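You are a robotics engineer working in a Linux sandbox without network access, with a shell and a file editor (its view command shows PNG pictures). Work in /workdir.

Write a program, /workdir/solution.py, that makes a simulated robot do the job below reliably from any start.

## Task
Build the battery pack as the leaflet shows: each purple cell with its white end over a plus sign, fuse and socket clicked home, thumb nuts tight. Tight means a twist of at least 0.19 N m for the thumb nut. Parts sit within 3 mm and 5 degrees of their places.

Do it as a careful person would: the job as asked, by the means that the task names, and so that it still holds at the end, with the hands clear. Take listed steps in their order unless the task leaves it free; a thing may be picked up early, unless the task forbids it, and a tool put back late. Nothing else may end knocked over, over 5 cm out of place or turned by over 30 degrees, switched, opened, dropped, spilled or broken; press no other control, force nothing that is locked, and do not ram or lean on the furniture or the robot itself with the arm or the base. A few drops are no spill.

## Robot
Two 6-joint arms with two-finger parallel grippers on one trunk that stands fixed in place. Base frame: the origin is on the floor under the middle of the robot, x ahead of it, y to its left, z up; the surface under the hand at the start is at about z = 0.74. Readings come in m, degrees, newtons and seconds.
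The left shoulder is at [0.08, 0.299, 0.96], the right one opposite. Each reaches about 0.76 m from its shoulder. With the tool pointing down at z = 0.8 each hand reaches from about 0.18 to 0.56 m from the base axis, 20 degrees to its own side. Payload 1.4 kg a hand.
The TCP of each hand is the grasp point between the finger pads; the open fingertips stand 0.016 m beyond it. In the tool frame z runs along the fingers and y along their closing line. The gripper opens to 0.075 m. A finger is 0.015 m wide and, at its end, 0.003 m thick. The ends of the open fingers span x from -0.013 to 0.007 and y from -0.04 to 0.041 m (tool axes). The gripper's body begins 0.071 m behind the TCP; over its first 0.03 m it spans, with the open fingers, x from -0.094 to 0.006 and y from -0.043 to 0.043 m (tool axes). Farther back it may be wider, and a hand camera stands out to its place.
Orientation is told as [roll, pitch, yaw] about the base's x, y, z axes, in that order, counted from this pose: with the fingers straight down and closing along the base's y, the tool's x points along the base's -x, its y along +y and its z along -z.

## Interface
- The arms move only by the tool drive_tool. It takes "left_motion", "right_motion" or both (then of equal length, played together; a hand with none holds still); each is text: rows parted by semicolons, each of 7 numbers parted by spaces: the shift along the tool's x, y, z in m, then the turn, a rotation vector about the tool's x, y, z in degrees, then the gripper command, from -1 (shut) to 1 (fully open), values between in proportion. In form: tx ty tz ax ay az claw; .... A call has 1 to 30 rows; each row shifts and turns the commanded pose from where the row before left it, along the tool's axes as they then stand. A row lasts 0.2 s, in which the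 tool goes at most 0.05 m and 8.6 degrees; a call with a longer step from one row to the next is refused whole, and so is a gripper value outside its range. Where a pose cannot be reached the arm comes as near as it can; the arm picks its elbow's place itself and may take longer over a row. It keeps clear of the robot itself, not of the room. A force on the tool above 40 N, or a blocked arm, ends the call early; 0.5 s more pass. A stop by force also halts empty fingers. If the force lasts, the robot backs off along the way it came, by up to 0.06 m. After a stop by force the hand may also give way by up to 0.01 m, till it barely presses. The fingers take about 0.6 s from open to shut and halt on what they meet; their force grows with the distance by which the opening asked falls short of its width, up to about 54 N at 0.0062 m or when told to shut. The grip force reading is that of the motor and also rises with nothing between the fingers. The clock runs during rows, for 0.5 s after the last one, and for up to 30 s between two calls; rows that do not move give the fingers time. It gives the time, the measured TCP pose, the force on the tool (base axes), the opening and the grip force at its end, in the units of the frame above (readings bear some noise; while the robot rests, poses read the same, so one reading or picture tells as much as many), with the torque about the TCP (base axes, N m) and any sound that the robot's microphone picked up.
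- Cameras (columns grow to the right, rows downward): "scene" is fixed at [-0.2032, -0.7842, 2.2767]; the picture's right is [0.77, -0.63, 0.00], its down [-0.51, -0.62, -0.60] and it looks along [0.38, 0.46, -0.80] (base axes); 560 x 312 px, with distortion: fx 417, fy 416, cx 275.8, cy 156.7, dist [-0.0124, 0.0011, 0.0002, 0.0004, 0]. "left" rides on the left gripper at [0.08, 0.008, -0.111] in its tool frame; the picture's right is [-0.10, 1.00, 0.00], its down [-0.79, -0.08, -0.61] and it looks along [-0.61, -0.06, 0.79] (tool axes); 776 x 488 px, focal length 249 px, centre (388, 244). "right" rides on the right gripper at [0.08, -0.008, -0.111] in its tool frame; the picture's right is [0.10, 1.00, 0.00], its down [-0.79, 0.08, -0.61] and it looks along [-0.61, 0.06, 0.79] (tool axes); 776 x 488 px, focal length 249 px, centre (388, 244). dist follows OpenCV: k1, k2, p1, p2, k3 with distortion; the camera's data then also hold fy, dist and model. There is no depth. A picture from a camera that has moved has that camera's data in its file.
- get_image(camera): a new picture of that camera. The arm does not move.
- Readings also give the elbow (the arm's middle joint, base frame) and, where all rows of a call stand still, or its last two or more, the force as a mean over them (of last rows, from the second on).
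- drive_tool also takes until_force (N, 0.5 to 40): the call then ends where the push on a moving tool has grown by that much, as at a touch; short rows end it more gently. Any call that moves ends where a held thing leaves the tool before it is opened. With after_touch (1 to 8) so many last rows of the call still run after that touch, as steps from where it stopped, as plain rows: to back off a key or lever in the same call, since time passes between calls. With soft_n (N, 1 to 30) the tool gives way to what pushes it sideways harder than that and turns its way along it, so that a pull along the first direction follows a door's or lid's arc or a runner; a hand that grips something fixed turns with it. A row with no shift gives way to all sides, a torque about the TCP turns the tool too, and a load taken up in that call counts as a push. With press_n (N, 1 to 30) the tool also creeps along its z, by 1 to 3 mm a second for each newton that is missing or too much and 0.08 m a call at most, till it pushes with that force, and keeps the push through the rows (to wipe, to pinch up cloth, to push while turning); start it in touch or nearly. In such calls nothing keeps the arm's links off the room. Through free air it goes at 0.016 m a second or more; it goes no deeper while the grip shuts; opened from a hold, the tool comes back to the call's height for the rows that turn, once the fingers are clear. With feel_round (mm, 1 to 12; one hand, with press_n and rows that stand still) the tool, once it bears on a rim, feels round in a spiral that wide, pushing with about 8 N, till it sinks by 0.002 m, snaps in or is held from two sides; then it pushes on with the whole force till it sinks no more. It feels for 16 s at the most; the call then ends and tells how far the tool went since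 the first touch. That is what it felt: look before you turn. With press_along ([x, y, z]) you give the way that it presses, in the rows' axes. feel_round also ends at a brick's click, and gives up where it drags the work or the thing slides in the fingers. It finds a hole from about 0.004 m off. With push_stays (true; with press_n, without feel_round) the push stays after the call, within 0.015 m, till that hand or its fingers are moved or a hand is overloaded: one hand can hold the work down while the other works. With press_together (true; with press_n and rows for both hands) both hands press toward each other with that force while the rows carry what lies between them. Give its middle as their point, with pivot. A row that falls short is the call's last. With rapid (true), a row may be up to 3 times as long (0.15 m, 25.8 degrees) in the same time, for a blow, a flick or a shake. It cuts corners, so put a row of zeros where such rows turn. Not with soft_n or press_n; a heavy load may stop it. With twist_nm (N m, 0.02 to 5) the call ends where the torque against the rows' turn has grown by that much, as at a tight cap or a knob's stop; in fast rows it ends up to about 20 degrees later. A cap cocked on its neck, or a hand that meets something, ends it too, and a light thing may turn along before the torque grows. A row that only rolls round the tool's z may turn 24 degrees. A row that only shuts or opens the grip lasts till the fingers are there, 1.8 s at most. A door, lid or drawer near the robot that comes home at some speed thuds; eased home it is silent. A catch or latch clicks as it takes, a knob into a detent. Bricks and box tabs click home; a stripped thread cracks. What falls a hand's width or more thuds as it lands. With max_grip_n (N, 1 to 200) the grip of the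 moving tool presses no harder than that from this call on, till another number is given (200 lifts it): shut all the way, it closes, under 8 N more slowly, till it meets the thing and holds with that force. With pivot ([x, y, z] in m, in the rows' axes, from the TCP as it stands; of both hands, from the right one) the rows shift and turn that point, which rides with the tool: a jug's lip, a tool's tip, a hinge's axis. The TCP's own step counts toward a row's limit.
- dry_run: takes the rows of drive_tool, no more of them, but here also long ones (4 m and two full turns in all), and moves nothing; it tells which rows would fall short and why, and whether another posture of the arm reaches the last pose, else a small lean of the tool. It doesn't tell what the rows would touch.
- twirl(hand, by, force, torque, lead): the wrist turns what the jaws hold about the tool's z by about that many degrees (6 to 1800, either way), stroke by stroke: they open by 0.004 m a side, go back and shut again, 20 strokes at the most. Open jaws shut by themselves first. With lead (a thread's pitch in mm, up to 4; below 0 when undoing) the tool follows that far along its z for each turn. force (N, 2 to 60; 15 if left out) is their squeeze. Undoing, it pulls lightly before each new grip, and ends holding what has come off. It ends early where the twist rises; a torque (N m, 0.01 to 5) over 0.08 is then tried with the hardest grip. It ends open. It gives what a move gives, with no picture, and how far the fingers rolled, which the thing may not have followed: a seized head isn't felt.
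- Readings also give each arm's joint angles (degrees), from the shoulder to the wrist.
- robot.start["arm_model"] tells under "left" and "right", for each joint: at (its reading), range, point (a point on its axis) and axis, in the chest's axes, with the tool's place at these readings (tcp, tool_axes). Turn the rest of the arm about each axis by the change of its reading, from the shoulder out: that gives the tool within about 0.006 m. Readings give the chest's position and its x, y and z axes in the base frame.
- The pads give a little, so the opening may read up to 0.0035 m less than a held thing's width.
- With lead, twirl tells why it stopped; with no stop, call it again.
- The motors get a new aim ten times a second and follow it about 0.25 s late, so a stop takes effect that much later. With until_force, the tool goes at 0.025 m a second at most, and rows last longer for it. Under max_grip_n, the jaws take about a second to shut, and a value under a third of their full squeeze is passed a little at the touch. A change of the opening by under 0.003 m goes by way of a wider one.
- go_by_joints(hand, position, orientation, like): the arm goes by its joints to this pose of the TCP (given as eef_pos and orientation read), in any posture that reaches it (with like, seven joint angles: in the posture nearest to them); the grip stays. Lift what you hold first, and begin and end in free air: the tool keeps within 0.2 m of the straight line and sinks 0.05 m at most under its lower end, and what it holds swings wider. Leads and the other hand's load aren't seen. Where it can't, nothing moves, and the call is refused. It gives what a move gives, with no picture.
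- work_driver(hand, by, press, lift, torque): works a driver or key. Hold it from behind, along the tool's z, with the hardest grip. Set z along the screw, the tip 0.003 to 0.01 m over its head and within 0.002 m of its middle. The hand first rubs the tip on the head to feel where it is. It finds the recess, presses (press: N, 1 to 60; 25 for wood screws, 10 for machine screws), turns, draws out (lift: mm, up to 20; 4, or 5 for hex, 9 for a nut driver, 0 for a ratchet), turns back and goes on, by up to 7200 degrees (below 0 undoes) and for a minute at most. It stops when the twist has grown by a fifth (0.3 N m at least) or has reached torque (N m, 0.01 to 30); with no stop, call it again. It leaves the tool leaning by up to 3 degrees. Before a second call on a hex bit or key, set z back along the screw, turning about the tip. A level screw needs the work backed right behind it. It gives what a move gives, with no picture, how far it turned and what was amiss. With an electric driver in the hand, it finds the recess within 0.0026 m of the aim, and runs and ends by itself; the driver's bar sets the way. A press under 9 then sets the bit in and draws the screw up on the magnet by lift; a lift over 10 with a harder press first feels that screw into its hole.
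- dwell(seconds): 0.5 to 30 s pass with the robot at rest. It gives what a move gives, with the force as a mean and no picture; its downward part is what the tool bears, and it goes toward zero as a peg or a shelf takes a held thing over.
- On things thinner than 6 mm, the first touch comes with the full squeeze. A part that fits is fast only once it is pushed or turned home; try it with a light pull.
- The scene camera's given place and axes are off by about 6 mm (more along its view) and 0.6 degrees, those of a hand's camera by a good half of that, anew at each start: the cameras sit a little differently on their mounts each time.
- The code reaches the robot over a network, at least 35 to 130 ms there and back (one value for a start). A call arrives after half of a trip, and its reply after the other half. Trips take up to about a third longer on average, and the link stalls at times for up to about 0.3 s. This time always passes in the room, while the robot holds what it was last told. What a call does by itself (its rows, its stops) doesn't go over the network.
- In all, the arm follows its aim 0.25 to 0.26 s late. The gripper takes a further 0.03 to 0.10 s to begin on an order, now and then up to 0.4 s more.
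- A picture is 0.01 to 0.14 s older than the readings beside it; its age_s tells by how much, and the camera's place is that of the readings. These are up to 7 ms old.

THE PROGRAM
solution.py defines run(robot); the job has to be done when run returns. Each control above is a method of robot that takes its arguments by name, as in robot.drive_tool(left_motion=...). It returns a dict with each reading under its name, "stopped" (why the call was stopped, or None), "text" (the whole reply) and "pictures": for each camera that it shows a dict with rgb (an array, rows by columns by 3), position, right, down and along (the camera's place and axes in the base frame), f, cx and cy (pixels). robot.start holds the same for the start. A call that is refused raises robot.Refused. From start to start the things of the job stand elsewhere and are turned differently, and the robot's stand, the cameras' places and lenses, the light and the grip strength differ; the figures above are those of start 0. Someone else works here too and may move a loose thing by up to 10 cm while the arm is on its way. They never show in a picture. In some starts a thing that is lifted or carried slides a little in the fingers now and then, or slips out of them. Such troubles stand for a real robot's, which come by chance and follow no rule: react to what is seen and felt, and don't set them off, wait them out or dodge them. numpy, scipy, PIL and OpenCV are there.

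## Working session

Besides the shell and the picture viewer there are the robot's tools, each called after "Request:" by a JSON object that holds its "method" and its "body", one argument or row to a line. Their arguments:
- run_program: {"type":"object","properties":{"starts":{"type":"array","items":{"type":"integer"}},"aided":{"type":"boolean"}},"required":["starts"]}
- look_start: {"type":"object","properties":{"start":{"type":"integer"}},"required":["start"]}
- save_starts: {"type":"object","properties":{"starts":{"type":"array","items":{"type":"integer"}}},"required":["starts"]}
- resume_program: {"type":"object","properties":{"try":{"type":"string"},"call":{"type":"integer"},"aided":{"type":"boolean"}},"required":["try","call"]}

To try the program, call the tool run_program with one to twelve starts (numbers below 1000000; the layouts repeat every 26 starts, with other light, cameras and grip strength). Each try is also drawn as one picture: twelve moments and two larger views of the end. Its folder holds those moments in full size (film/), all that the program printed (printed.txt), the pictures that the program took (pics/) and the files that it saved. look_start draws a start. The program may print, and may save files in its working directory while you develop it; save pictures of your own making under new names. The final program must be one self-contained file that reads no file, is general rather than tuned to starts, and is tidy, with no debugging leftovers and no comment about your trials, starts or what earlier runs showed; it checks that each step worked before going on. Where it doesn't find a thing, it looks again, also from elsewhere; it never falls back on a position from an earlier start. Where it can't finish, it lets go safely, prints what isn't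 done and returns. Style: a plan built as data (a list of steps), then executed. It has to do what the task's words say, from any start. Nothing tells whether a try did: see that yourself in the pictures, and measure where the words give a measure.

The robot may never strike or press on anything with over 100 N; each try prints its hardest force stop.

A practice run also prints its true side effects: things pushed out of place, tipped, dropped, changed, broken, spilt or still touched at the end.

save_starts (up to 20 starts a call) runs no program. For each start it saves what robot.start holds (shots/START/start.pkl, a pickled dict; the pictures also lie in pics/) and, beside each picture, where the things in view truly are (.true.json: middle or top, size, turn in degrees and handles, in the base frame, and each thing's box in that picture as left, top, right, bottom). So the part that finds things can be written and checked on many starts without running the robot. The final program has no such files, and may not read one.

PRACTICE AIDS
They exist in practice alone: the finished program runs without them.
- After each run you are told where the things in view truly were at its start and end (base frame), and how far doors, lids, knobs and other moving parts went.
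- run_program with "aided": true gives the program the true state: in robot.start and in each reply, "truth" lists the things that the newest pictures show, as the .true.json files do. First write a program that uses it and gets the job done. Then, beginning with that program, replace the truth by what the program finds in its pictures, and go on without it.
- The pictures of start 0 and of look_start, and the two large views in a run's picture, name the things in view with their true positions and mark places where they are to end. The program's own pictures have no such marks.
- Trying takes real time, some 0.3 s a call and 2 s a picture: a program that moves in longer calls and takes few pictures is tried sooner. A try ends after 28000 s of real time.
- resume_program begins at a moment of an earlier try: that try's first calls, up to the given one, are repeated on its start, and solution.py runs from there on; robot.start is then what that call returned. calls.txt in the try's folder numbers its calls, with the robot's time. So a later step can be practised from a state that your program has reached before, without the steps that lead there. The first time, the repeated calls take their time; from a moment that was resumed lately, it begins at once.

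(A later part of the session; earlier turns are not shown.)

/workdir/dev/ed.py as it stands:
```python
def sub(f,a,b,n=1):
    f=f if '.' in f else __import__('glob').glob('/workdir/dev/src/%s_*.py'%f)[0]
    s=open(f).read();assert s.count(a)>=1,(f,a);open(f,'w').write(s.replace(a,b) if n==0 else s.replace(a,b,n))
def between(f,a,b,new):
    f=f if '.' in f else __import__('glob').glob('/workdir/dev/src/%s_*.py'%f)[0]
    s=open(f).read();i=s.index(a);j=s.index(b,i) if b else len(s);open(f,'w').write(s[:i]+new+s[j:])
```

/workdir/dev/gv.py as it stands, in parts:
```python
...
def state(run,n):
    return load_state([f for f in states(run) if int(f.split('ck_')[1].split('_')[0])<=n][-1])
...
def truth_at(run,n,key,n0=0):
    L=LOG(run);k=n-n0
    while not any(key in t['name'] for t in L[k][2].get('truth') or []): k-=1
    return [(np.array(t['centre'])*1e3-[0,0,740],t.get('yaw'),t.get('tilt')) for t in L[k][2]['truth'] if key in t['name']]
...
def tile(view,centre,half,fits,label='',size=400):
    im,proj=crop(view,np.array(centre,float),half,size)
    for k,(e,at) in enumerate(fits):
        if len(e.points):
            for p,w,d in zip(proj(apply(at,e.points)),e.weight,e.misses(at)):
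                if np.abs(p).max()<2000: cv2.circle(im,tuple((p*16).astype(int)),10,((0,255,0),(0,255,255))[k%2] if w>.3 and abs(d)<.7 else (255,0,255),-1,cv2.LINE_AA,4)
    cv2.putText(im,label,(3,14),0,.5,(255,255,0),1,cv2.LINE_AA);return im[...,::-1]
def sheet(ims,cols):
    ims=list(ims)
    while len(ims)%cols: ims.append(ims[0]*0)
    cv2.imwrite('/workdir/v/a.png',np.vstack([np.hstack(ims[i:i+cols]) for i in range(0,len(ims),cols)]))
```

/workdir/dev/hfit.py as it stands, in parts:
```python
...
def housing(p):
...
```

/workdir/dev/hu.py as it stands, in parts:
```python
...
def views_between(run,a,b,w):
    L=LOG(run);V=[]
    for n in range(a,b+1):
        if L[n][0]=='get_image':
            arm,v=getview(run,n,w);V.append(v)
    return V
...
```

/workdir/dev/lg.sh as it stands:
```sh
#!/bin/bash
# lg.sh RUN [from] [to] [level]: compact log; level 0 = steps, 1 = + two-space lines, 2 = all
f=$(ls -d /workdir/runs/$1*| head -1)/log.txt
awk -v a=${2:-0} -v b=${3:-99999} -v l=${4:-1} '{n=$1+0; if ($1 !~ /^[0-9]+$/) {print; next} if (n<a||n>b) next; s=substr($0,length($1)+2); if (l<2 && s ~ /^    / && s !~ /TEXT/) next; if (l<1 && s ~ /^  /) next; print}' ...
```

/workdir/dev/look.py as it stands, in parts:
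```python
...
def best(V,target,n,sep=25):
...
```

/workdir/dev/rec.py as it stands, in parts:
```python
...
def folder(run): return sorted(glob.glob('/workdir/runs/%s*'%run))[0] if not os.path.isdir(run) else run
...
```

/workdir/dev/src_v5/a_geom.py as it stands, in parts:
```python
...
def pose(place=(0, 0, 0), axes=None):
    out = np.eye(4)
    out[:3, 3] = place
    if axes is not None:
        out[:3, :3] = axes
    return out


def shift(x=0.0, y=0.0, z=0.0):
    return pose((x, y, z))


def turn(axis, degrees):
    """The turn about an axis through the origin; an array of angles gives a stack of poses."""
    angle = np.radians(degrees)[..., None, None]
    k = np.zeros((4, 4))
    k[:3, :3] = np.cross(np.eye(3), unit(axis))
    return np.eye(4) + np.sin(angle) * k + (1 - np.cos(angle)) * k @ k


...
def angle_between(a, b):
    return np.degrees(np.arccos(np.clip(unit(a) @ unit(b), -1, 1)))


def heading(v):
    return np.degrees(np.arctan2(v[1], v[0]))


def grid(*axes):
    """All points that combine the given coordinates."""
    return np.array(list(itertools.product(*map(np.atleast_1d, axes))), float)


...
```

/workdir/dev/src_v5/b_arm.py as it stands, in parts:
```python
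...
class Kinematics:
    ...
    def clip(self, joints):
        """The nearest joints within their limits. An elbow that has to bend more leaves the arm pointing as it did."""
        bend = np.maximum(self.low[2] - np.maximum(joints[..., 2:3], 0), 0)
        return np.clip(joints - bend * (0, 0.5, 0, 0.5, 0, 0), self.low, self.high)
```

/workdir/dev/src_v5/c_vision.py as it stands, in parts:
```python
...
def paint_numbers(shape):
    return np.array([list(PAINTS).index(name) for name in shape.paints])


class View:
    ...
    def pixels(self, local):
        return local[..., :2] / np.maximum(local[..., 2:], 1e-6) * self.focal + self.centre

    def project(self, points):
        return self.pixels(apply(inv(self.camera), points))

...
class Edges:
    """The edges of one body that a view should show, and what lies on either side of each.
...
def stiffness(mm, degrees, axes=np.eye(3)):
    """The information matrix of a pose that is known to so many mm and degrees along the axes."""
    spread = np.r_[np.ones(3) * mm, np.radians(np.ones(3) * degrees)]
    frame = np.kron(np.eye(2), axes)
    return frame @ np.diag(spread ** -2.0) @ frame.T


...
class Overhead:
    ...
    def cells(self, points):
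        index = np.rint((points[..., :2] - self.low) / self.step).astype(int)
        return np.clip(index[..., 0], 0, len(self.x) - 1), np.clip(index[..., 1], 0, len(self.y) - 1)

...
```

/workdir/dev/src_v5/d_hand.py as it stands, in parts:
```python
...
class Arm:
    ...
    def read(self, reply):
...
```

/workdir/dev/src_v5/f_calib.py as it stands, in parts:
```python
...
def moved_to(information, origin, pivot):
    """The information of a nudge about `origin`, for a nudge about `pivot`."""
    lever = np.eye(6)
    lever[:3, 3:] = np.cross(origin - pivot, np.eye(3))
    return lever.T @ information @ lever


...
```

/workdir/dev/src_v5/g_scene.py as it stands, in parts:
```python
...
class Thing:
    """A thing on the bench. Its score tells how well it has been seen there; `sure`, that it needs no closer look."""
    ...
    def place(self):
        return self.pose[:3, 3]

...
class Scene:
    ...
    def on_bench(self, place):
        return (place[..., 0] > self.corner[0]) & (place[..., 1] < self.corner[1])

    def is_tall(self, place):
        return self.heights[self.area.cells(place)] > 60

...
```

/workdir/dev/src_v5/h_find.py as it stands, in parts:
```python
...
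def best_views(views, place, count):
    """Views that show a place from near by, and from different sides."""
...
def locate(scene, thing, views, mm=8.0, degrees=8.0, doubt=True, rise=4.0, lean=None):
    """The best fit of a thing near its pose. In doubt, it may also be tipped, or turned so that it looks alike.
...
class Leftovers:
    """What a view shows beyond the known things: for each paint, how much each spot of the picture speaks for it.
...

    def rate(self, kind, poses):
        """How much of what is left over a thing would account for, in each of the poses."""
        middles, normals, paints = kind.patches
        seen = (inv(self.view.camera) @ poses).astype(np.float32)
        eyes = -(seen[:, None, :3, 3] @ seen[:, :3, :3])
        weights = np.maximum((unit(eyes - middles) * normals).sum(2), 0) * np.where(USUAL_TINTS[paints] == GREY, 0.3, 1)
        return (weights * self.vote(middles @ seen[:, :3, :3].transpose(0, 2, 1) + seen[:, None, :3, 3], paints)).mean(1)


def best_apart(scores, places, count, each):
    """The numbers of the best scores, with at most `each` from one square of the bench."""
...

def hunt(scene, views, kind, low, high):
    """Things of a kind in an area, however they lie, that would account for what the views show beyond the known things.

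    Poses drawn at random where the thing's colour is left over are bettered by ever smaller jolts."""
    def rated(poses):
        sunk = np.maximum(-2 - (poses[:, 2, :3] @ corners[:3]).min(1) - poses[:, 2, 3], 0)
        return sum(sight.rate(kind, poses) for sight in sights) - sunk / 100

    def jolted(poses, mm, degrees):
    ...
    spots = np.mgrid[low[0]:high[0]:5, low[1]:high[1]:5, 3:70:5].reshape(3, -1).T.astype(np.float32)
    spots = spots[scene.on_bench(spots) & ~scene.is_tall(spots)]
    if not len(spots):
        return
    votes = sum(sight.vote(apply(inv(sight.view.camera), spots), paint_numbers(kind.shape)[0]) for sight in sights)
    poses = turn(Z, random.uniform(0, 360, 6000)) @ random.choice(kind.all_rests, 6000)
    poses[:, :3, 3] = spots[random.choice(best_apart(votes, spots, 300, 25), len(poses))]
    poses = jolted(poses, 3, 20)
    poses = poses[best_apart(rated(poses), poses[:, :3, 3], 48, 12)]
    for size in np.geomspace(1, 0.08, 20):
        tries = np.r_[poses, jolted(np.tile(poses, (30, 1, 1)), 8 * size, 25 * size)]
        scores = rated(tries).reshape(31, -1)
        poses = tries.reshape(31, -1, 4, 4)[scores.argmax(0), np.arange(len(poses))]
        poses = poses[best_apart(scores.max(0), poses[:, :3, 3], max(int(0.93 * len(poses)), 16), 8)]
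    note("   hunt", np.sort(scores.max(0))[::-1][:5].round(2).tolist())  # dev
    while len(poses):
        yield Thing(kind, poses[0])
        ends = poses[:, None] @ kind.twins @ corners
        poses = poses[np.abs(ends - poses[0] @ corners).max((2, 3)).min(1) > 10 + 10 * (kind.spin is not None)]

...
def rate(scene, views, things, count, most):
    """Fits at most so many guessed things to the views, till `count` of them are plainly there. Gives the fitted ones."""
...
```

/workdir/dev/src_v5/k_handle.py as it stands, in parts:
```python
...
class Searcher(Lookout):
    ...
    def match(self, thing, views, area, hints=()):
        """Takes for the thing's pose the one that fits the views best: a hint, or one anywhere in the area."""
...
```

View /workdir/v/a.png

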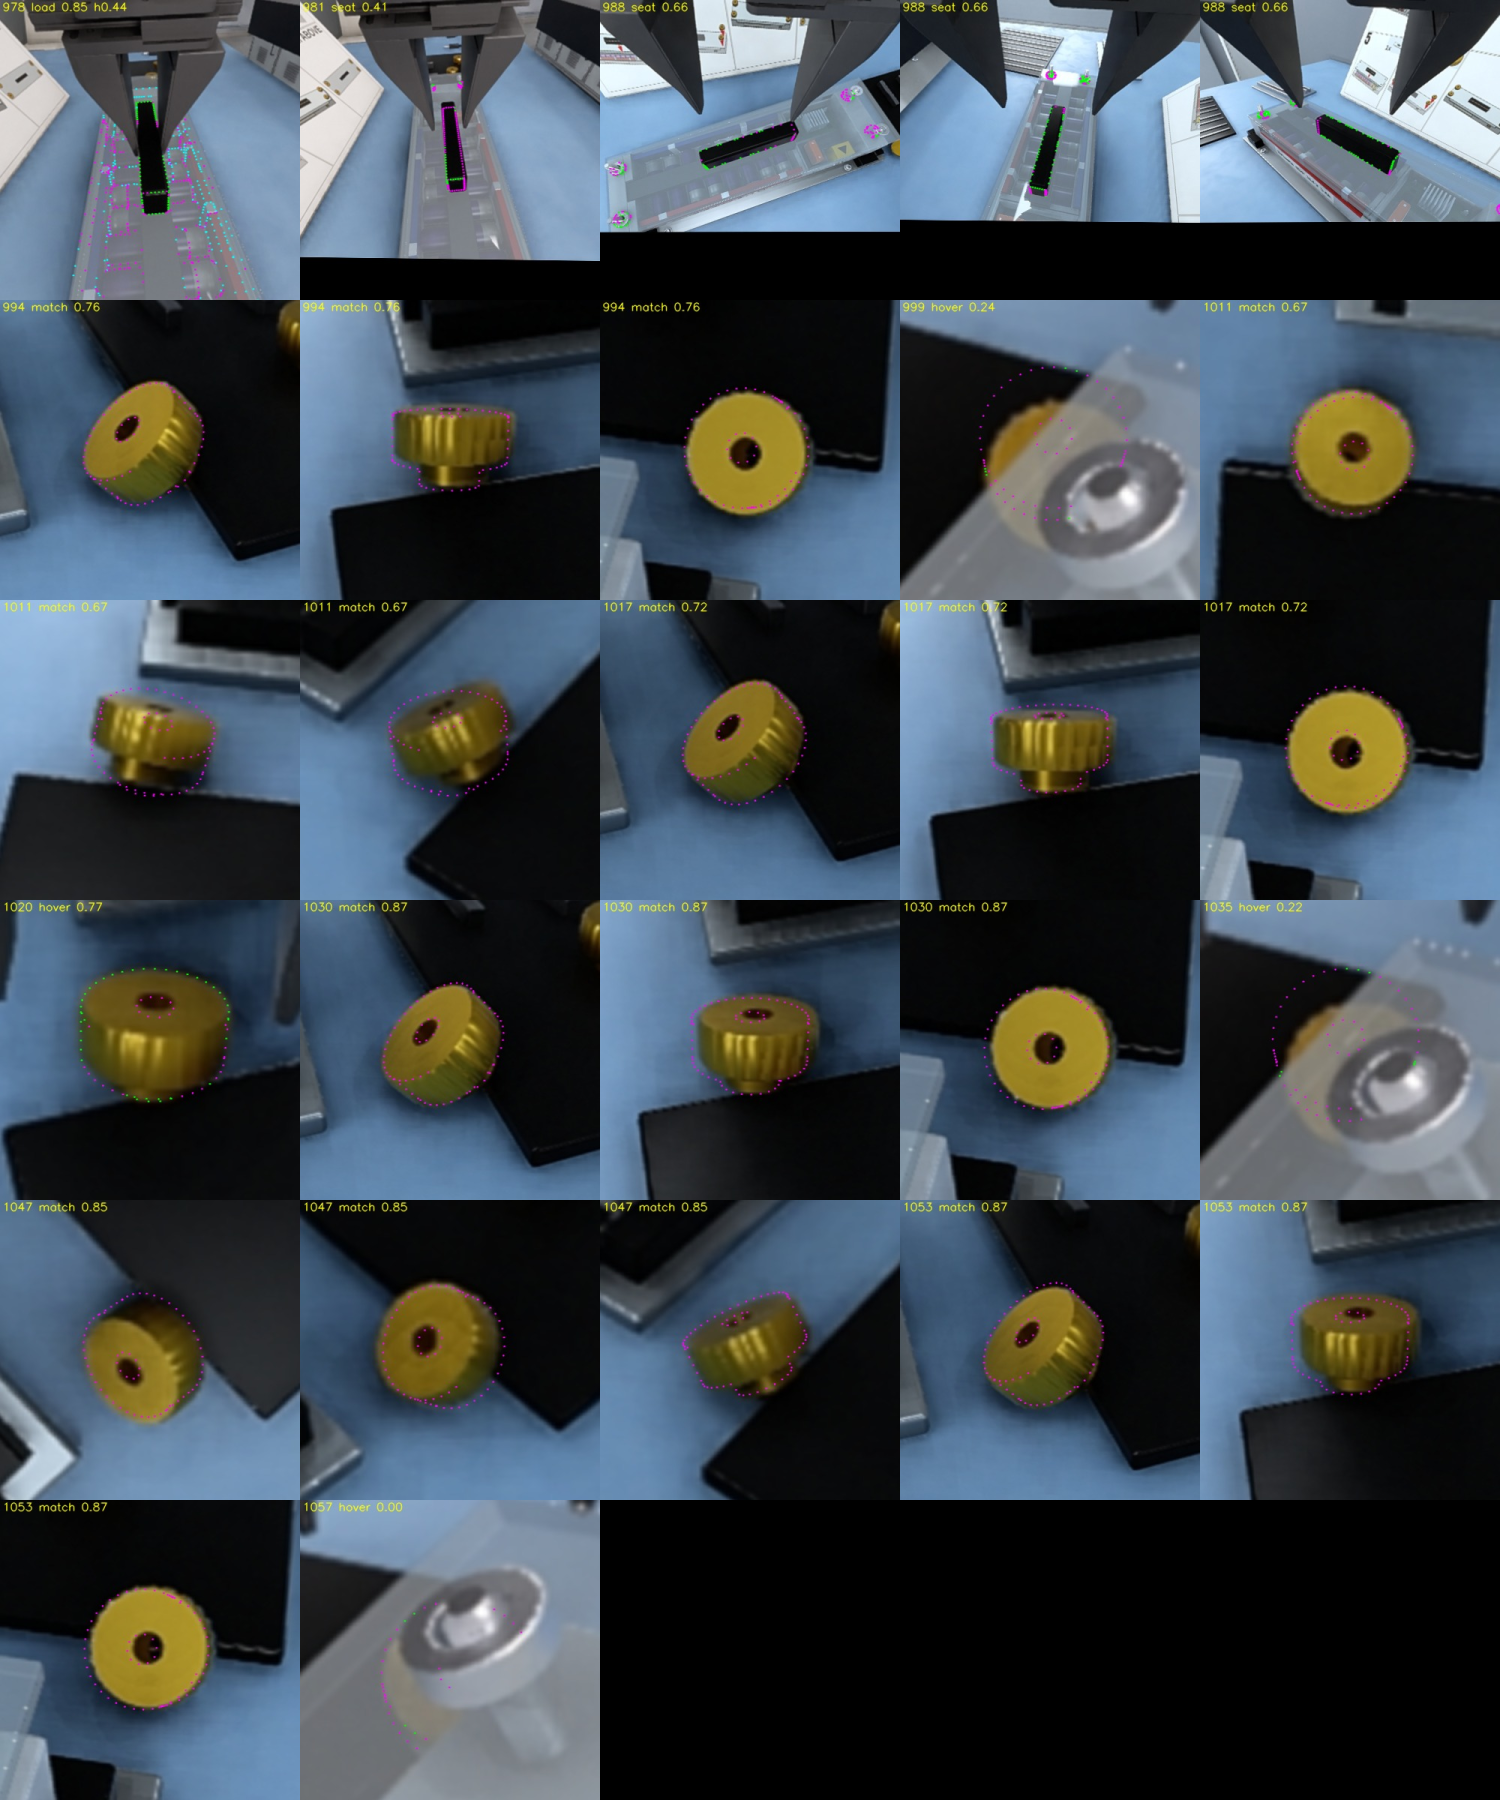

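```bash
cd /workdir/dev; W=200 ./lg.sh 034_start15 95 125 2 | cut -c1-200 | head -30; cat > hu1.py <<'E'
from hu import *
run='034_start15';w=state(run,105);V=views_between(run,105,116,w)
w.scene.things=[t for t in w.scene.things if t.kind is not BLUE_PLATE];ims=[];p=np.array([540,58,15.])
print(w.scene.is_tall(p),w.scene.on_bench(p),w.scene.heights[w.scene.area.cells(p)])
for v in V:
    s=Leftovers(v,w.scene.things);c=v.project(p);im=v.rgb[...,::-1].copy()
    vo=cv2.resize(s.votes[paint_numbers(BLUE_PLATE.shape)[0]][1:-1,1:-1],(776,488),interpolation=0)
    g=np.repeat(((vo+1)*127).astype(np.uint8)[...,None],3,2);h=110
    ims+=[cv2.resize(cv2.getRectSubPix(x,(2*h,2*h),tuple(map(float,c))),(320,320)) for x in (im,g)];print(v.camera[:3,3].round())
sheet(ims[::2]+ims[1::2],5)
E
python hu1.py
```

```text
95 hover 0.54 0.58 207 [0.2 -1.2 -0.6 0 0.4 0.2]
97 settle 0.07 0.43
98 down [-0.3 -0.7 0.7 0.2 0.1 -0.1] [-0.8 0.5 1.2]
99 gap 4.40 of 5.20
100 ways [0.4, 10.0] 0
103 DROPPED blue plate at [519 11 158] housing [468 -84 2]
103 TROUBLE the left arm was stopped on its way: PRACTICE DROP
108 housing 0.15 700 5 err [0 0 0 0 0 0]
110 housing 0.73 700 1 err [-0.7 0.2 1.4 -0.1 -0.2 0.1]
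112 housing 0.77 700 1 err [-1.7 0.9 -0.1 0 0.1 0 ]
114 housing 0.62 700 1 err [1.1 0.7 1 -0.1 -0.4 0 ]
116 housing 0.51 700 1 err [0 0.5 -0.4 -0.1 0 0 ]
116 match blue plate 0.00 -> [0.15, 0.12, 0.13, 0.16, 0.14, 0.1, 0.12, 0.09, 0.11, 0.05] [-21.2 -49.2 -2.9 0.4 10.9 0.5]
False True 0.0
[532. 169. 199.]
[360.  -5. 197.]
[375. -58. 199.]
[402. 169. 160.]
[531. 170. 198.]
```

View /workdir/v/a.png

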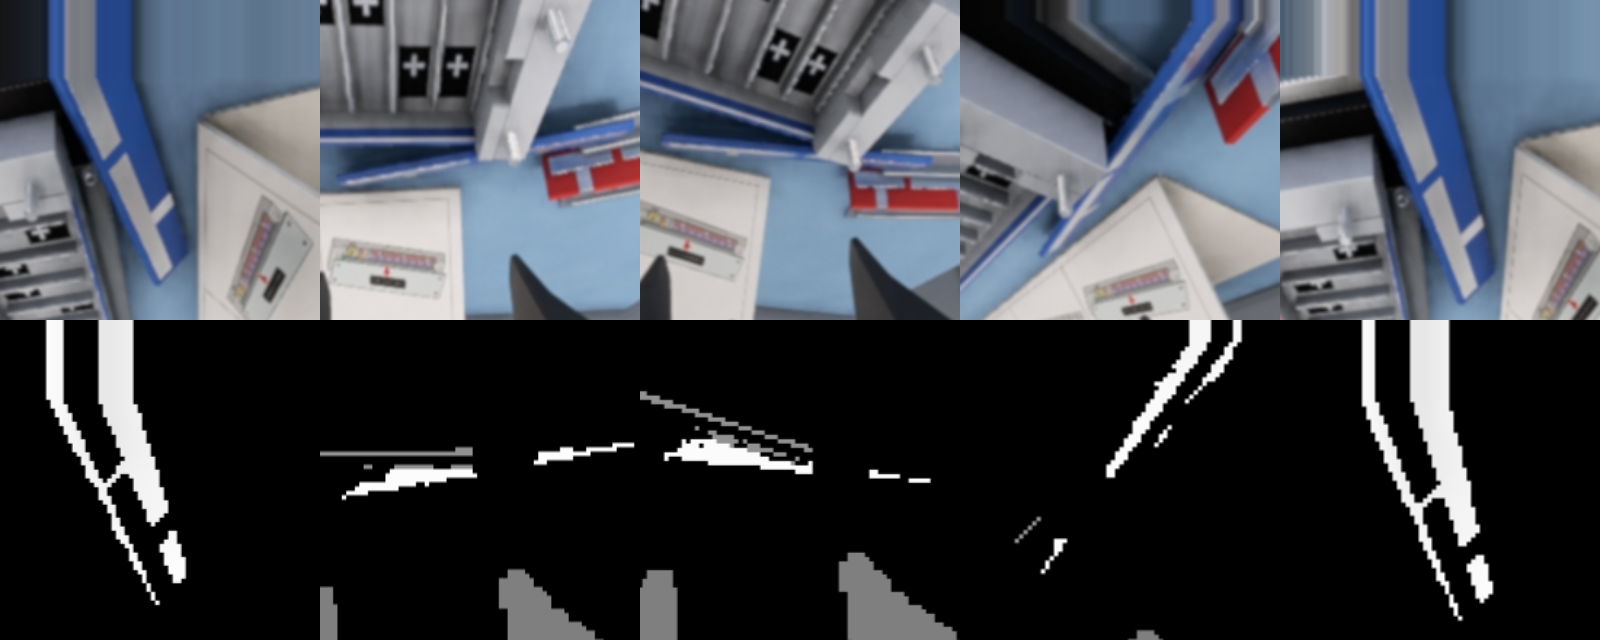

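```bash
cd /workdir/dev; sed -n 1,135p src/c_vision.py
```

```text
from a_geom import *  # dev

# ---------------------------------------------------------------- fitting shapes to pictures

UNSEEN, OTHER, BENCH, PALE, GREY, DARK, BLACK, RED, ORANGE, YELLOW, GREEN, BLUE, PURPLE = range(13)
# What things are made of: a typical colour, and the tints that it shows in pictures, the usual one first.
PAINTS = {
    "background": ((110, 150, 185), (UNSEEN, *range(1, 13))),
    "hand": ((50, 52, 58), (UNSEEN, DARK, BLACK, GREY)),
    "plastic": ((185, 188, 192), (GREY, PALE, DARK)),
    "base": ((150, 152, 155), (GREY, PALE, DARK)),
    "floor": ((120, 122, 126), (GREY, PALE, DARK)),
    "steel": ((215, 215, 220), (GREY, PALE, DARK, BENCH, OTHER)),
    "white": ((225, 226, 228), (GREY, PALE)),
    "hole": ((100, 125, 150), (UNSEEN, *range(1, 13))),
    "ink": ((22, 22, 24), (BLACK, DARK)),
    "slate": ((62, 65, 72), (DARK, BLACK, GREY)),
    "red": ((200, 50, 45), (RED,)),
    "blue": ((40, 75, 170), (BLUE,)),
    "purple": ((135, 70, 190), (PURPLE,)),
    "orange": ((220, 100, 30), (ORANGE, RED)),
    "yellow": ((205, 175, 25), (YELLOW,)),
    "brass": ((150, 115, 25), (YELLOW, ORANGE, BLACK, OTHER)),
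    "bore": ((50, 30, 5), (UNSEEN, *range(1, 13))),
    "green": ((50, 115, 65), (GREEN,))}
PAINT_COLOURS = np.array([colour for colour, _ in PAINTS.values()], float)
PAINT_TINTS = np.array([np.isin(np.arange(13), tints) for _, tints in PAINTS.values()])
LIKELY_TINTS = np.array([np.isin(np.arange(13), tints[:2]) for _, tints in PAINTS.values()])
LIKELY_TINTS[0, [BENCH, PALE]] = True
USUAL_TINTS = np.array([tints[0] for _, tints in PAINTS.values()])


@functools.lru_cache(maxsize=64)
def paint_numbers(shape):
    return np.array([list(PAINTS).index(name) for name in shape.paints])


class View:
    """A picture, with the camera's pose and the shapes of the hand that hide part of it."""

    def __init__(self, picture, camera):
        self.rgb = cv2.GaussianBlur(np.ascontiguousarray(picture["rgb"]), (0, 0), 0.6)
        self.focal = picture["f"]
        self.centre = np.array([picture["cx"], picture["cy"]]) - 0.5
        self.camera = camera
        self.riders, self.sighting, self.balance, self.contrast = [], None, np.ones(3, np.float32), 1.0

    def pixels(self, local):
        return local[..., :2] / np.maximum(local[..., 2:], 1e-6) * self.focal + self.centre

    def project(self, points):
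        return self.pixels(apply(inv(self.camera), points))

    def rays(self, pixels):
        flat = (np.asarray(pixels) - self.centre) / self.focal
        return np.concatenate([flat, np.ones_like(flat[..., :1])], -1)

    def on_level(self, pixels, height):
        """Where the pixels' rays meet the level plane at that height."""
        rays = self.rays(pixels) @ self.camera[:3, :3].T
        return self.camera[:3, 3] + rays * (height - self.camera[2, 3]) / np.minimum(rays[..., 2:], -1e-6)

    def inside(self, pixels, margin=3):
        return ((pixels > margin) & (pixels < np.array(self.rgb.shape[1::-1]) - 1 - margin)).all(-1)

    def sample(self, pixels):
        if not pixels.size:
            return np.zeros((*pixels.shape[:-1], 3))
        pixels = pixels.astype(np.float32)
        return cv2.remap(self.rgb, pixels[..., 0], pixels[..., 1], cv2.INTER_LINEAR,
                         borderMode=cv2.BORDER_REPLICATE).astype(np.float32)

    def tints(self):
        """The kind of colour at each pixel."""
        hue, saturation, value = cv2.split(cv2.cvtColor(self.rgb * self.balance / 185, cv2.COLOR_RGB2HSV))
        bluish = (hue > 192) & (hue < 232)
        vivid = (saturation > 0.42) & (value > 0.22)
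        rules = {RED: vivid & ((hue < 11) | (hue > 335)),
                 ORANGE: vivid & (hue < 31),
                 YELLOW: vivid & (hue < 64),
                 GREEN: (saturation > 0.25) & (value > 0.2) & (hue > 108) & (hue < 175),
                 PURPLE: (saturation > 0.25) & (value > 0.22) & (hue > 245) & (hue < 310),
                 BLUE: vivid & (hue > 200) & (hue < 245) & (saturation > 0.63),
                 BLACK: value < 0.2,
                 BENCH: bluish & (saturation > 0.27) & (value > 0.5),
                 DARK: (value < 0.55) & (saturation < 0.36),
                 PALE: bluish & (saturation > 0.15),
                 GREY: saturation < 0.2}
        tints = np.select(list(rules.values()), list(rules), OTHER).astype(np.uint8)
        rows, columns = tints.shape
        coarse = np.mgrid[2:rows:4, 2:columns:4][::-1].transpose(1, 2, 0)
        hand = (self.trace([], self.rays(coarse.reshape(-1, 2)))[1] >= 0).reshape(coarse.shape[:2])
        hand = cv2.dilate(hand.astype(np.uint8), np.ones((3, 3), np.uint8))
        tints[cv2.resize(hand, (columns, rows), interpolation=cv2.INTER_NEAREST) > 0] = UNSEEN
        return tints

    def tints_at(self, points):
        local = apply(inv(self.camera), points)
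        pixels = self.pixels(local)
        seen = (local[..., 2] > 20) & self.inside(pixels, 0)
        column, row = np.moveaxis(np.rint(pixels * seen[..., None]).astype(int), -1, 0)
        return np.where(seen, self.tints[row, column], UNSEEN)

    def marking(self, shape, at, others):
        """How much of a body's picture shows the marks that it should, less those that should show but don't."""
        corners = self.project(apply(at, shape.corners))
        pixels = grid(*np.linspace(corners.min(0), corners.max(0), 36).T)
        pixels = pixels[self.inside(pixels)]
        _, which, paint, _ = self.trace([(shape, at), *others], self.rays(pixels))
        own = paint_numbers(shape)[0]
        plain, marks = (which == 0) & (paint == own), (which == 0) & (paint != own)
        if not (plain.any() and marks.any()):
            return 0.0
        strength = self.sample(pixels[None])[0] * self.balance @ (PAINT_COLOURS[own] - PAINT_COLOURS[own].mean())
        return (0.6 - np.clip(strength[marks] / max(np.median(strength[plain]), 1), 0, 1.2)).sum() / (which == 0).sum()

    def trace(self, bodies, rays):
        """Depth, body number, paint and expected colour for rays in the camera's frame."""
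        depth, which = np.full(len(rays), np.inf), np.full(len(rays), -1)
        paint, light = np.zeros(len(rays), int), np.ones(len(rays))
        bodies = list(bodies) + [(shape, self.camera @ at) for shape, at in self.riders]
        for number, (shape, at) in enumerate(bodies):
            eye = inv(at) @ self.camera
            turned = rays @ eye[:3, :3].T
            near = np.flatnonzero(shape.may_meet(eye[:3, 3], turned))
            if len(near):
                reach, solid, normal = shape.cast(eye[:3, 3], turned[near])
                first = reach < depth[near]
                hit = near[first]
                depth[hit], which[hit] = reach[first], number
                paint[hit] = paint_numbers(shape)[solid[first]]
                light[hit] = 0.7 + 0.3 * normal[first] @ at[2, :3]
        return depth, which, paint, PAINT_COLOURS[paint] * light[:, None]
```

```bash
cd /workdir/dev; cat hu2.py hu3.py; cat gv.py | head -60
```

```text
from hu import *
ims=[]
for run,a,b,name,p in (('031_start12',110,121,'blue plate',(487,153,21)),('033_start17',960,974,'board',(530,-80,30))):
    w=state(run,a);V=views_between(run,a,b,w);kind=KINDS[name];w.scene.things=[t for t in w.scene.things if t.kind is not kind]
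    for v in V[:4]:
        s=Leftovers(v,w.scene.things);c=v.project(np.array(p,float)).astype(int);im=v.rgb[...,::-1].copy()
        vo=cv2.resize(s.votes[paint_numbers(kind.shape)[0]][1:-1,1:-1],None,fx=3,fy=3,interpolation=0)[:488,:776];vo=cv2.resize(vo,(776,488),interpolation=0)
        g=np.repeat(((vo+1)*127).astype(np.uint8)[...,None],3,2);h=90 if b<200 else 45
        ims+=[cv2.resize(cv2.getRectSubPix(x,(2*h,2*h),tuple(map(float,c))),(220,220)) for x in (im,g)]
sheet(ims,8)
from hu import *
run='033_start17';w=state(run,650);sc=w.scene;bar=[t for t in sc.things if t.kind is BAR][0];sc.things.remove(bar);ims=[]
for a,b in ((644,655),(656,661)):
    V=views_between(run,a,b,w)
    for dx in (-30,-15,0,15,30):
        th=Thing(BAR,shift(410+dx,223+dx*.12,7)@turn(Z,97));fit=locate(sc,th,V,doubt=False)
        S=[Leftovers(v,sc.things) for v in V]
        print(dx,fit.pose[:3,3].round(1),'%.2f %.2f %.2f'%(fit.score,fit.share,fit.agreement),'votes %.2f'%sum(s.rate(BAR,fit.pose[None])[0] for s in S))
        if dx==0: ims+=[tile(v,fit.pose[:3,3],130,[(e,o)],'',400) for v,e,o in list(zip(V,fit.edges,fit.own))[:4]]
sheet(ims,4)
"""views of a run, offline"""
from wrap import *
from l_job import *
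import rec,functools
LOG=functools.lru_cache(8)(rec.log)
def first_n(run):
    return int(open(folder(run)+'/log.txt').readline().split()[0]) if 'resume' in open(folder(run)+'/calls.txt').read() else 0
def state(run,n):
    return load_state([f for f in states(run) if int(f.split('ck_')[1].split('_')[0])<=n][-1])
def getview(run,n,w,n0=0):
    L=LOG(run);name,kw,r=L[n-n0];r=rec.fill(run,r);arm=[a for a in w.arms if a.side==kw['camera']][0]
    k=n-n0
    while arm.side+'_finger_gap' not in L[k][2]: k-=1
    arm.read(L[k][2])
    class R:
        def get_image(s,camera): return r
    arm.robot=R();return arm,arm.look()
def truth_at(run,n,key,n0=0):
    L=LOG(run);k=n-n0
    while not any(key in t['name'] for t in L[k][2].get('truth') or []): k-=1
    return [(np.array(t['centre'])*1e3-[0,0,740],t.get('yaw'),t.get('tilt')) for t in L[k][2]['truth'] if key in t['name']]
def meas(run):
    f=open(folder(run)+'/meas.pkl','rb');M=[]
    try:
        while 1: M.append(pickle.load(f))
    except EOFError: return M
def tile(view,centre,half,fits,label='',size=400):
    im,proj=crop(view,np.array(centre,float),half,size)
    for k,(e,at) in enumerate(fits):
        if len(e.points):
            for p,w,d in zip(proj(apply(at,e.points)),e.weight,e.misses(at)):
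                if np.abs(p).max()<2000: cv2.circle(im,tuple((p*16).astype(int)),10,((0,255,0),(0,255,255))[k%2] if w>.3 and abs(d)<.7 else (255,0,255),-1,cv2.LINE_AA,4)
    cv2.putText(im,label,(3,14),0,.5,(255,255,0),1,cv2.LINE_AA);return im[...,::-1]
def sheet(ims,cols):
    ims=list(ims)
    while len(ims)%cols: ims.append(ims[0]*0)
    cv2.imwrite('/workdir/v/a.png',np.vstack([np.hstack(ims[i:i+cols]) for i in range(0,len(ims),cols)]))
```

```bash
cd /workdir/dev; cat > hu4.py <<'E'
from hu import *
import re,h_find
cases=[('033_start18',610,621,'lid',None),('031_start12',110,121,'blue plate',None),('033_start17',960,974,'board',None)]
for run in ('034_start15','034_start19','034_start20'):
    L=open(folder(run)+'/log.txt').read().split('\n')
    for i,l in enumerate(L):
        m=re.match(r'(\d+) DROPPED (.*) at \[(.*?)\]',l)
        if m and m[2]!='cell':
            n=next(int(x.split()[0]) for x in L[i:] if ' match ' in x);cases.append((run,int(m[1])+1,n,m[2],[float(v) for v in m[3].split()]))
D=[]
for run,a,b,name,at in cases:
    w=state(run,a);kind=KINDS[name];V=views_between(run,a,b,w);sc=w.scene
    key={'blue plate':'blue','red plate':'red'}.get(name,name)
    try: T=truth_at(run,b,key)
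    except IndexError: T=truth_at(run,b,name.split()[-1])
    t=min(T,key=lambda t:np.linalg.norm(t[0][:2]-at[:2])) if at else T[0]
    loose=[x for x in sc.things if x.kind is kind and x not in w.placed];sc.things.remove(loose[0])
    for v in V:
        if np.linalg.norm(t[0][:2]-w.housing.place[:2])<200:
            f=Fit([v],HOUSING,w.housing.pose,moved_to(stiffness(3,.6),v.camera[:3,3],w.housing.place),[],(7,4,2.5,1.5))
            if f.share>.4: v.camera=w.housing.pose@inv(f.pose)@v.camera
    D.append((run,name,t,sc,V,kind))
def trial(label):
    print('==',label)
    for run,name,t,sc,V,kind in D:
        t0=time.process_time();H=list(itertools.islice(h_find.hunt(sc,V,kind,t[0]-200,t[0]+200),5));t1=time.process_time()-t0
        d=[int(np.linalg.norm(h.place-t[0])) for h in H];k=int(np.argmin(d));B=best_views(V,H[k].place,5)
        s=locate(sc,H[k],B) if B else None
        print(run[4:],name,t[0].round(),t[2],d,'%.2f'%s.score if s else '-',int(np.linalg.norm(s.pose[:3,3]-t[0])) if s else '-','t%.1f'%t1,flush=True)
if __name__=='__main__':
    trial('now')
    def vote(self,local,paints):
        cells = (self.view.pixels(local) + 0.5) / self.STEP + 1
        column, row = np.moveaxis(cells.clip(0, np.array(self.depth.shape[::-1]) - 1).astype(int), -1, 0)
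        v=self.votes[paints, row, column] * (local[..., 2] < self.depth[row, column] + 6)
        return np.where(v<0,v*NEG,v)
    h_find.Leftovers.vote=vote
    for NEG in (0.3,0.1): trial(NEG)
E
python hu4.py
```

```text
== now
start18 lid [487. -76.  49.] 15 [13, 13, 7, 7, 245] 0.71 8 t4.2
start12 blue plate [446. 178.  21.] 0 [249, 235, 223, 219, 223] 0.03 208 t3.7
start17 board [530. -80.  30.] 20 [81, 49, 205, 221, 199] 0.11 52 t3.3
start15 blue plate [537.  54.  15.] 126 [289, 261, 266, 296, 264] - - t3.7
start19 blue plate [584. 143.  20.] 3 [8, 21, 7, 20, 9] 0.67 8 t3.6
start19 red plate [536. 110.   6.] 79 [4, 17, 40, 36, 57] 0.73 6 t4.2
start20 blue plate [533. 223.  24.] 34 [18, 21, 15, 25, 22] 0.35 18 t4.2
start20 red plate [412. 112.  60.] 0 [7, 10, 9, 32, 38] 0.68 8 t4.9
start20 bar [ 404. -133.   39.] 0 [11, 10, 9, 19, 77] 0.75 8 t3.2
start20 fuse [ 544. -394.    4.] 90 [11, 12, 12, 16, 11] 0.89 11 t3.2
start20 socket [ 460. -389.   22.] 0 [11, 13, 8, 13, 12] 0.42 10 t3.2
start20 board [ 293. -281.   10.] 0 [227, 230, 222, 210, 209] 0.30 217 t3.7
start20 lid [324. -13.  28.] 12 [11, 13, 8, 10, 163] 0.67 8 t3.5
start20 nut [ 427. -130.   66.] 2 [10, 9, 7, 69, 71] 0.36 11 t4.0
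== 0.3
start18 lid [487. -76.  49.] 15 [14, 17, 9, 8, 9] 0.51 15 t3.1
start12 blue plate [446. 178.  21.] 0 [268, 226, 235, 251, 208] 0.04 200 t3.3
start17 board [530. -80.  30.] 20 [36, 9, 27, 22, 14] 0.02 25 t3.1
start15 blue plate [537.  54.  15.] 126 [47, 18, 3, 16, 51] 0.11 6 t3.9
start19 blue plate [584. 143.  20.] 3 [6, 7, 17, 9, 15] 0.62 23 t3.7
start19 red plate [536. 110.   6.] 79 [4, 18, 18, 11, 24] 0.73 6 t3.5
start20 blue plate [533. 223.  24.] 34 [8, 26, 52, 34, 23] 0.67 9 t4.0
start20 red plate [412. 112.  60.] 0 [10, 12, 7, 31, 32] 0.60 7 t3.3
start20 bar [ 404. -133.   39.] 0 [11, 10, 34, 14, 53] 0.75 8 t3.0
start20 fuse [ 544. -394.    4.] 90 [11, 11, 6] 0.89 11 t2.8
start20 socket [ 460. -389.   22.] 0 [11, 9, 15, 13, 12] 0.88 11 t3.2
start20 board [ 293. -281.   10.] 0 [11, 35, 226, 236, 243] 0.75 10 t3.1
start20 lid [324. -13.  28.] 12 [11, 13, 8, 135, 135] 0.56 8 t3.7
start20 nut [ 427. -130.   66.] 2 [9, 280, 284, 267, 250] 0.39 8 t3.5
== 0.1
start18 lid [487. -76.  49.] 15 [15, 13, 17, 16, 9] 0.71 8 t3.0
start12 blue plate [446. 178.  21.] 0 [270, 246, 228, 229, 233] 0.06 219 t3.6
start17 board [530. -80.  30.] 20 [35, 41, 3, 6, 25] 0.13 5 t3.6
start15 blue plate [537.  54.  15.] 126 [50, 36, 48, 50, 14] 0.11 14 t4.0
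start19 blue plate [584. 143.  20.] 3 [5, 16, 13, 6, 9] 0.82 7 t4.1
start19 red plate [536. 110.   6.] 79 [5, 18, 18, 15, 34] 0.73 6 t4.2
start20 blue plate [533. 223.  24.] 34 [23, 9, 46, 24, 34] 0.66 9 t4.1
start20 red plate [412. 112.  60.] 0 [7, 10, 8, 18, 10] 0.17 7 t4.4
start20 bar [ 404. -133.   39.] 0 [11, 34, 11, 50, 14] 0.76 9 t3.3
start20 fuse [ 544. -394.    4.] 90 [11, 11, 12, 8] 0.89 11 t3.4
start20 socket [ 460. -389.   22.] 0 [13, 13, 12, 9, 15] 0.45 9 t3.1
start20 board [ 293. -281.   10.] 0 [11, 8] 0.21 8 t2.9
start20 lid [324. -13.  28.] 12 [11, 9, 167, 112, 124] 0.64 9 t4.6
start20 nut [ 427. -130.   66.] 2 [9, 10, 284, 275, 49] 0.40 8 t4.1
```

```bash
cd /workdir/dev; python - <<'E'
from ed import *
sub('hu4.py',"110,121,'blue plate',None)","110,121,'blue plate',[487,153])")
between('hu4.py',"    def vote(self",None,"")
sub('h','''    def rate(self, kind, poses):
        """How much of what is left over a thing would account for, in each of the poses."""''','''    def rate(self, kind, poses, rigour):
        """How much of what is left over a thing would account for, in each of the poses; votes against count by `rigour`."""''')
sub('h','''        return (weights * self.vote(middles @ seen[:, :3, :3].transpose(0, 2, 1) + seen[:, None, :3, 3], paints)).mean(1)''','''        votes = self.vote(middles @ seen[:, :3, :3].transpose(0, 2, 1) + seen[:, None, :3, 3], paints)
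        return (weights * np.maximum(votes, rigour * votes)).mean(1)''')
sub('h','''    def rated(poses):''','''    def rated(poses, rigour):''')
sub('h','sight.rate(kind, poses) for','sight.rate(kind, poses, rigour) for')
sub('h','''    poses = poses[best_apart(rated(poses), poses[:, :3, 3], 48, 12)]
    for size in np.geomspace(1, 0.08, 20):''','''    poses = poses[best_apart(rated(poses, R0), poses[:, :3, 3], N0, 12)]
    for size, rigour in np.geomspace((1, R0), (0.08, R1), STEPS):''')
sub('h','rated(tries).reshape','rated(tries, rigour).reshape')
sub('h','def hunt(','R0,R1,N0,STEPS=0.15,1,48,20\ndef hunt(')
open('hu4.py','a').write('''    for h_find.R0,h_find.R1,h_find.N0,h_find.STEPS in ((0.2,0.6,48,40),(0.1,1,64,45)): trial((h_find.R0,h_find.R1,h_find.N0,h_find.STEPS))
''')
E
python hu4.py
```

```text
== now
start18 lid [487. -76.  49.] 15 [13, 16, 12, 8, 17] 0.69 8 t4.0
start12 blue plate [487. 153.  21.] 12 [240, 232, 247, 246, 228] 0.05 228 t4.0
start17 board [530. -80.  30.] 20 [14, 73, 37, 48, 214] 0.27 12 t3.8
start15 blue plate [537.  54.  15.] 126 [24, 28, 16, 28, 3] 0.10 3 t3.7
start19 blue plate [584. 143.  20.] 3 [7, 9, 30, 9, 29] 0.82 8 t3.2
start19 red plate [536. 110.   6.] 79 [5, 17, 41, 58, 57] 0.73 6 t3.4
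start20 blue plate [533. 223.  24.] 34 [9, 23, 24, 22, 22] 0.66 9 t3.9
start20 red plate [412. 112.  60.] 0 [8, 10, 32, 32, 33] 0.70 8 t4.4
start20 bar [ 404. -133.   39.] 0 [10, 23, 50, 16] 0.75 9 t4.1
start20 fuse [ 544. -394.    4.] 90 [11, 12, 11, 17] 0.89 11 t3.8
start20 socket [ 460. -389.   22.] 0 [11, 12, 10, 14, 12] 0.88 11 t3.8
start20 board [ 293. -281.   10.] 0 [10, 246, 225, 227, 241] 0.75 10 t4.2
start20 lid [324. -13.  28.] 12 [11, 11, 5, 9, 10] 0.03 4 t3.4
start20 nut [ 427. -130.   66.] 2 [10, 64, 59, 55] 0.38 8 t3.2
== (0.2, 0.6, 48, 40)
start18 lid [487. -76.  49.] 15 [14, 13, 16, 9] 0.69 8 t3.2
start12 blue plate [487. 153.  21.] 12 [263, 255, 246, 239, 243] 0.07 234 t4.2
start17 board [530. -80.  30.] 20 [16, 36, 28, 22, 49] 0.52 15 t4.0
start15 blue plate [537.  54.  15.] 126 [22, 46, 35, 17, 4] 0.10 4 t4.0
start19 blue plate [584. 143.  20.] 3 [8, 19, 9, 14, 16] 0.83 7 t3.7
start19 red plate [536. 110.   6.] 79 [5, 17, 18, 37, 26] 0.73 6 t3.8
start20 blue plate [533. 223.  24.] 34 [23, 22, 54, 24, 23] 0.14 21 t3.8
start20 red plate [412. 112.  60.] 0 [8, 9, 5, 33, 39] 0.21 8 t4.0
start20 bar [ 404. -133.   39.] 0 [12, 36, 31, 19, 80] 0.71 10 t3.5
start20 fuse [ 544. -394.    4.] 90 [12, 11, 16] 0.89 11 t3.7
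start20 socket [ 460. -389.   22.] 0 [10, 13, 13, 83, 79] 0.87 11 t4.0
start20 board [ 293. -281.   10.] 0 [11, 7, 32, 243, 226] 0.75 10 t4.2
start20 lid [324. -13.  28.] 12 [11, 10, 13, 142, 163] 0.63 9 t4.5
start20 nut [ 427. -130.   66.] 2 [9, 10, 59, 62, 57] 0.39 8 t4.2
== (0.1, 1, 64, 45)
start18 lid [487. -76.  49.] 15 [13, 15, 8, 7] 0.30 26 t3.2
start12 blue plate [487. 153.  21.] 12 [264, 244, 267, 254, 239] 0.06 238 t4.5
start17 board [530. -80.  30.] 20 [48, 120, 51, 34, 37] 0.51 43 t5.3
start15 blue plate [537.  54.  15.] 126 [22, 29, 3, 34, 47] 0.13 3 t4.7
start19 blue plate [584. 143.  20.] 3 [18, 11, 23, 16, 30] 0.61 19 t5.0
start19 red plate [536. 110.   6.] 79 [5, 11, 26, 71, 56] 0.73 6 t5.9
start20 blue plate [533. 223.  24.] 34 [25, 9, 34, 44, 25] 0.50 9 t5.2
start20 red plate [412. 112.  60.] 0 [8, 12, 60, 5, 17] 0.19 7 t4.6
start20 bar [ 404. -133.   39.] 0 [11, 15] 0.74 9 t4.3
start20 fuse [ 544. -394.    4.] 90 [11, 12, 12, 16] 0.89 11 t4.5
start20 socket [ 460. -389.   22.] 0 [9, 11, 14, 79, 83] 0.87 11 t4.6
start20 board [ 293. -281.   10.] 0 [11, 238, 245, 244, 236] 0.74 10 t4.7
start20 lid [324. -13.  28.] 12 [12, 15, 10, 166, 171] 0.49 10 t4.7
start20 nut [ 427. -130.   66.] 2 [10, 9, 59, 60] 0.39 8 t4.5
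```

```bash
cd /workdir/dev; cat > hu5.py <<'E'
from hu4 import *
ims=[]
for run,name,t,sc,V,kind in D:
    if run[-2:] in('12','15'):
        H=list(itertools.islice(h_find.hunt(sc,V,kind,t[0]-200,t[0]+200),5));S=[Leftovers(v,sc.things) for v in V]
        print(run,len(V),[(x.kind.name,x.place.round()) for x in sc.things if x.kind in (RACK,RED_PLATE,BLUE_PLATE)])
        for h in H:
            B=best_views(V,h.place,5);f=locate(sc,h,B) if B else None
            print(h.place.round(),round(angle_between(h.pose[:3,2],Z)),round(heading(h.pose[:3,1])),'%.2f'%sum(s.rate(kind,h.pose[None],1)[0] for s in S),f and round(f.score,2))
        h=H[0] if run[-2:]=='12' else min(H,key=lambda h:np.linalg.norm(h.place-t[0]))
        ims+=[tile(v,t[0],130,[(Edges(v,kind.shape,h.pose,[],300),h.pose)],'',320) for v in V[:5]]
        while len(ims)%5: ims.append(ims[0]*0)
sheet(ims,5)
E
sed -i 's/^for run,a,b,name,at in cases:/import sys\nif sys.argv[1:]: cases=[c for c in cases if c[0][-2:] in sys.argv[1:]]\nfor run,a,b,name,at in cases:/' hu4.py; python hu5.py 12 15
```

```text
031_start12 5 [('red plate', array([463., 160.,  21.])), ('rack', array([463., 160.,  21.])), ('rack', array([505., 148.,  22.]))]
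[257. 213.  52.] 25 42 0.23 0.06
[263. 205.  56.] 6 52 0.21 0.06
[253. 228.  49.] 6 -141 0.20 0.04
[254. 229.  51.] 27 -135 0.20 0.1
[264. 194.  49.] 22 33 0.19 0.05
034_start15 5 [('red plate', array([522., 190.,  21.])), ('rack', array([522., 190.,  21.])), ('rack', array([564., 203.,  21.]))]
[523.  72.   6.] 82 104 -0.00 0.31
[532.  27.   6.] 84 100 -0.01 0.07
[530.  65.   6.] 108 113 -0.08 0.04
[527.  79.  25.] 136 -78 -0.11 0.13
[540.  53.  15.] 118 -85 -0.12 0.1
```

View /workdir/v/a.png

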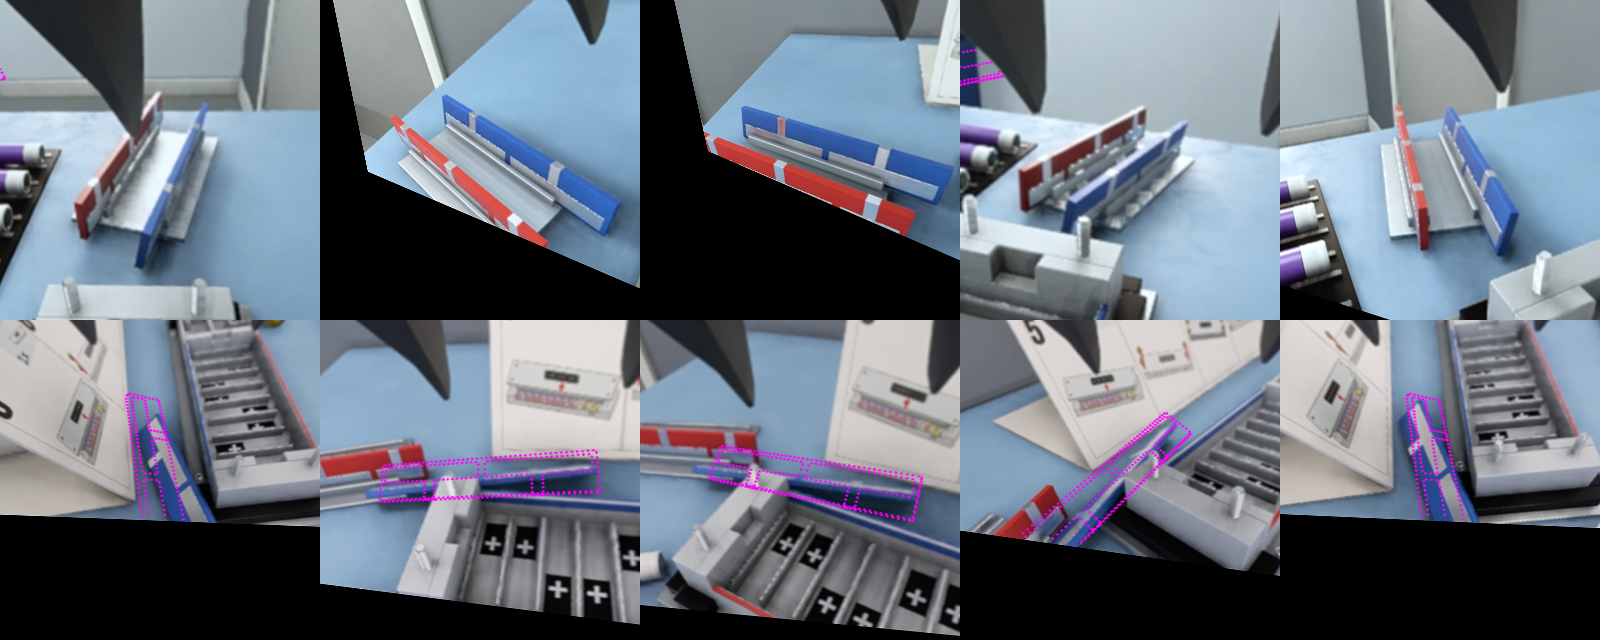

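```bash
cd /workdir/dev; cat > hu6.py <<'E'
from hu4 import *
ims=[]
for run,name,t,sc,V,kind in D:
    S=[Leftovers(v,sc.things) for v in V];best=None
    for yaw in (t[1]-90,t[1]+90):
      for tip in (t[2],-t[2]):
        at=shift(*t[0]+np.r_[0,0,0])@turn(Z,yaw)@turn(Y,tip)
        for d in grid((-6,0,6),(-8,0,8),0):
            f=locate(sc,Thing(kind,shift(*d)@at),V,doubt=False)
            if best is None or f.score>best.score: best=f
    f=best;print(run,t,f.pose[:3,3].round(),round(angle_between(f.pose[:3,2],Z)),round(heading(f.pose[:3,1])),round(f.score,2),np.round([s.rate(kind,f.pose[None],1)[0] for s in S],2),np.round([s.rate(kind,f.pose[None],.15)[0] for s in S],2))
    ims+=[tile(v,t[0],130,[(e,o)],'',320) for v,e,o in zip(V,f.edges,f.own)]
    for v,s in zip(V,S):
        v.rgb=np.repeat(((cv2.resize(s.votes[paint_numbers(kind.shape)[0]][1:-1,1:-1],(776,488),interpolation=0)+1)*127).astype(np.uint8)[...,None],3,2)
    ims+=[tile(v,t[0],130,[],'',320) for v in V]
sheet(ims,5)
E
python hu6.py 12 15
```

```text
031_start12 (array([487., 153.,  21.]), -104.0, 12) [502. 134.  22.] 11 -106 0.46 [-0.   0.1  0.1 -0.1 -0. ] [-0.   0.1  0.1  0.   0. ]
034_start15 (array([537.,  54.,  15.]), -75.0, 126) [538.  63.  11.] 126 -75 0.44 [-0.1  0.   0.  -0.   0. ] [-0.   0.1  0.1  0.   0.1]
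```

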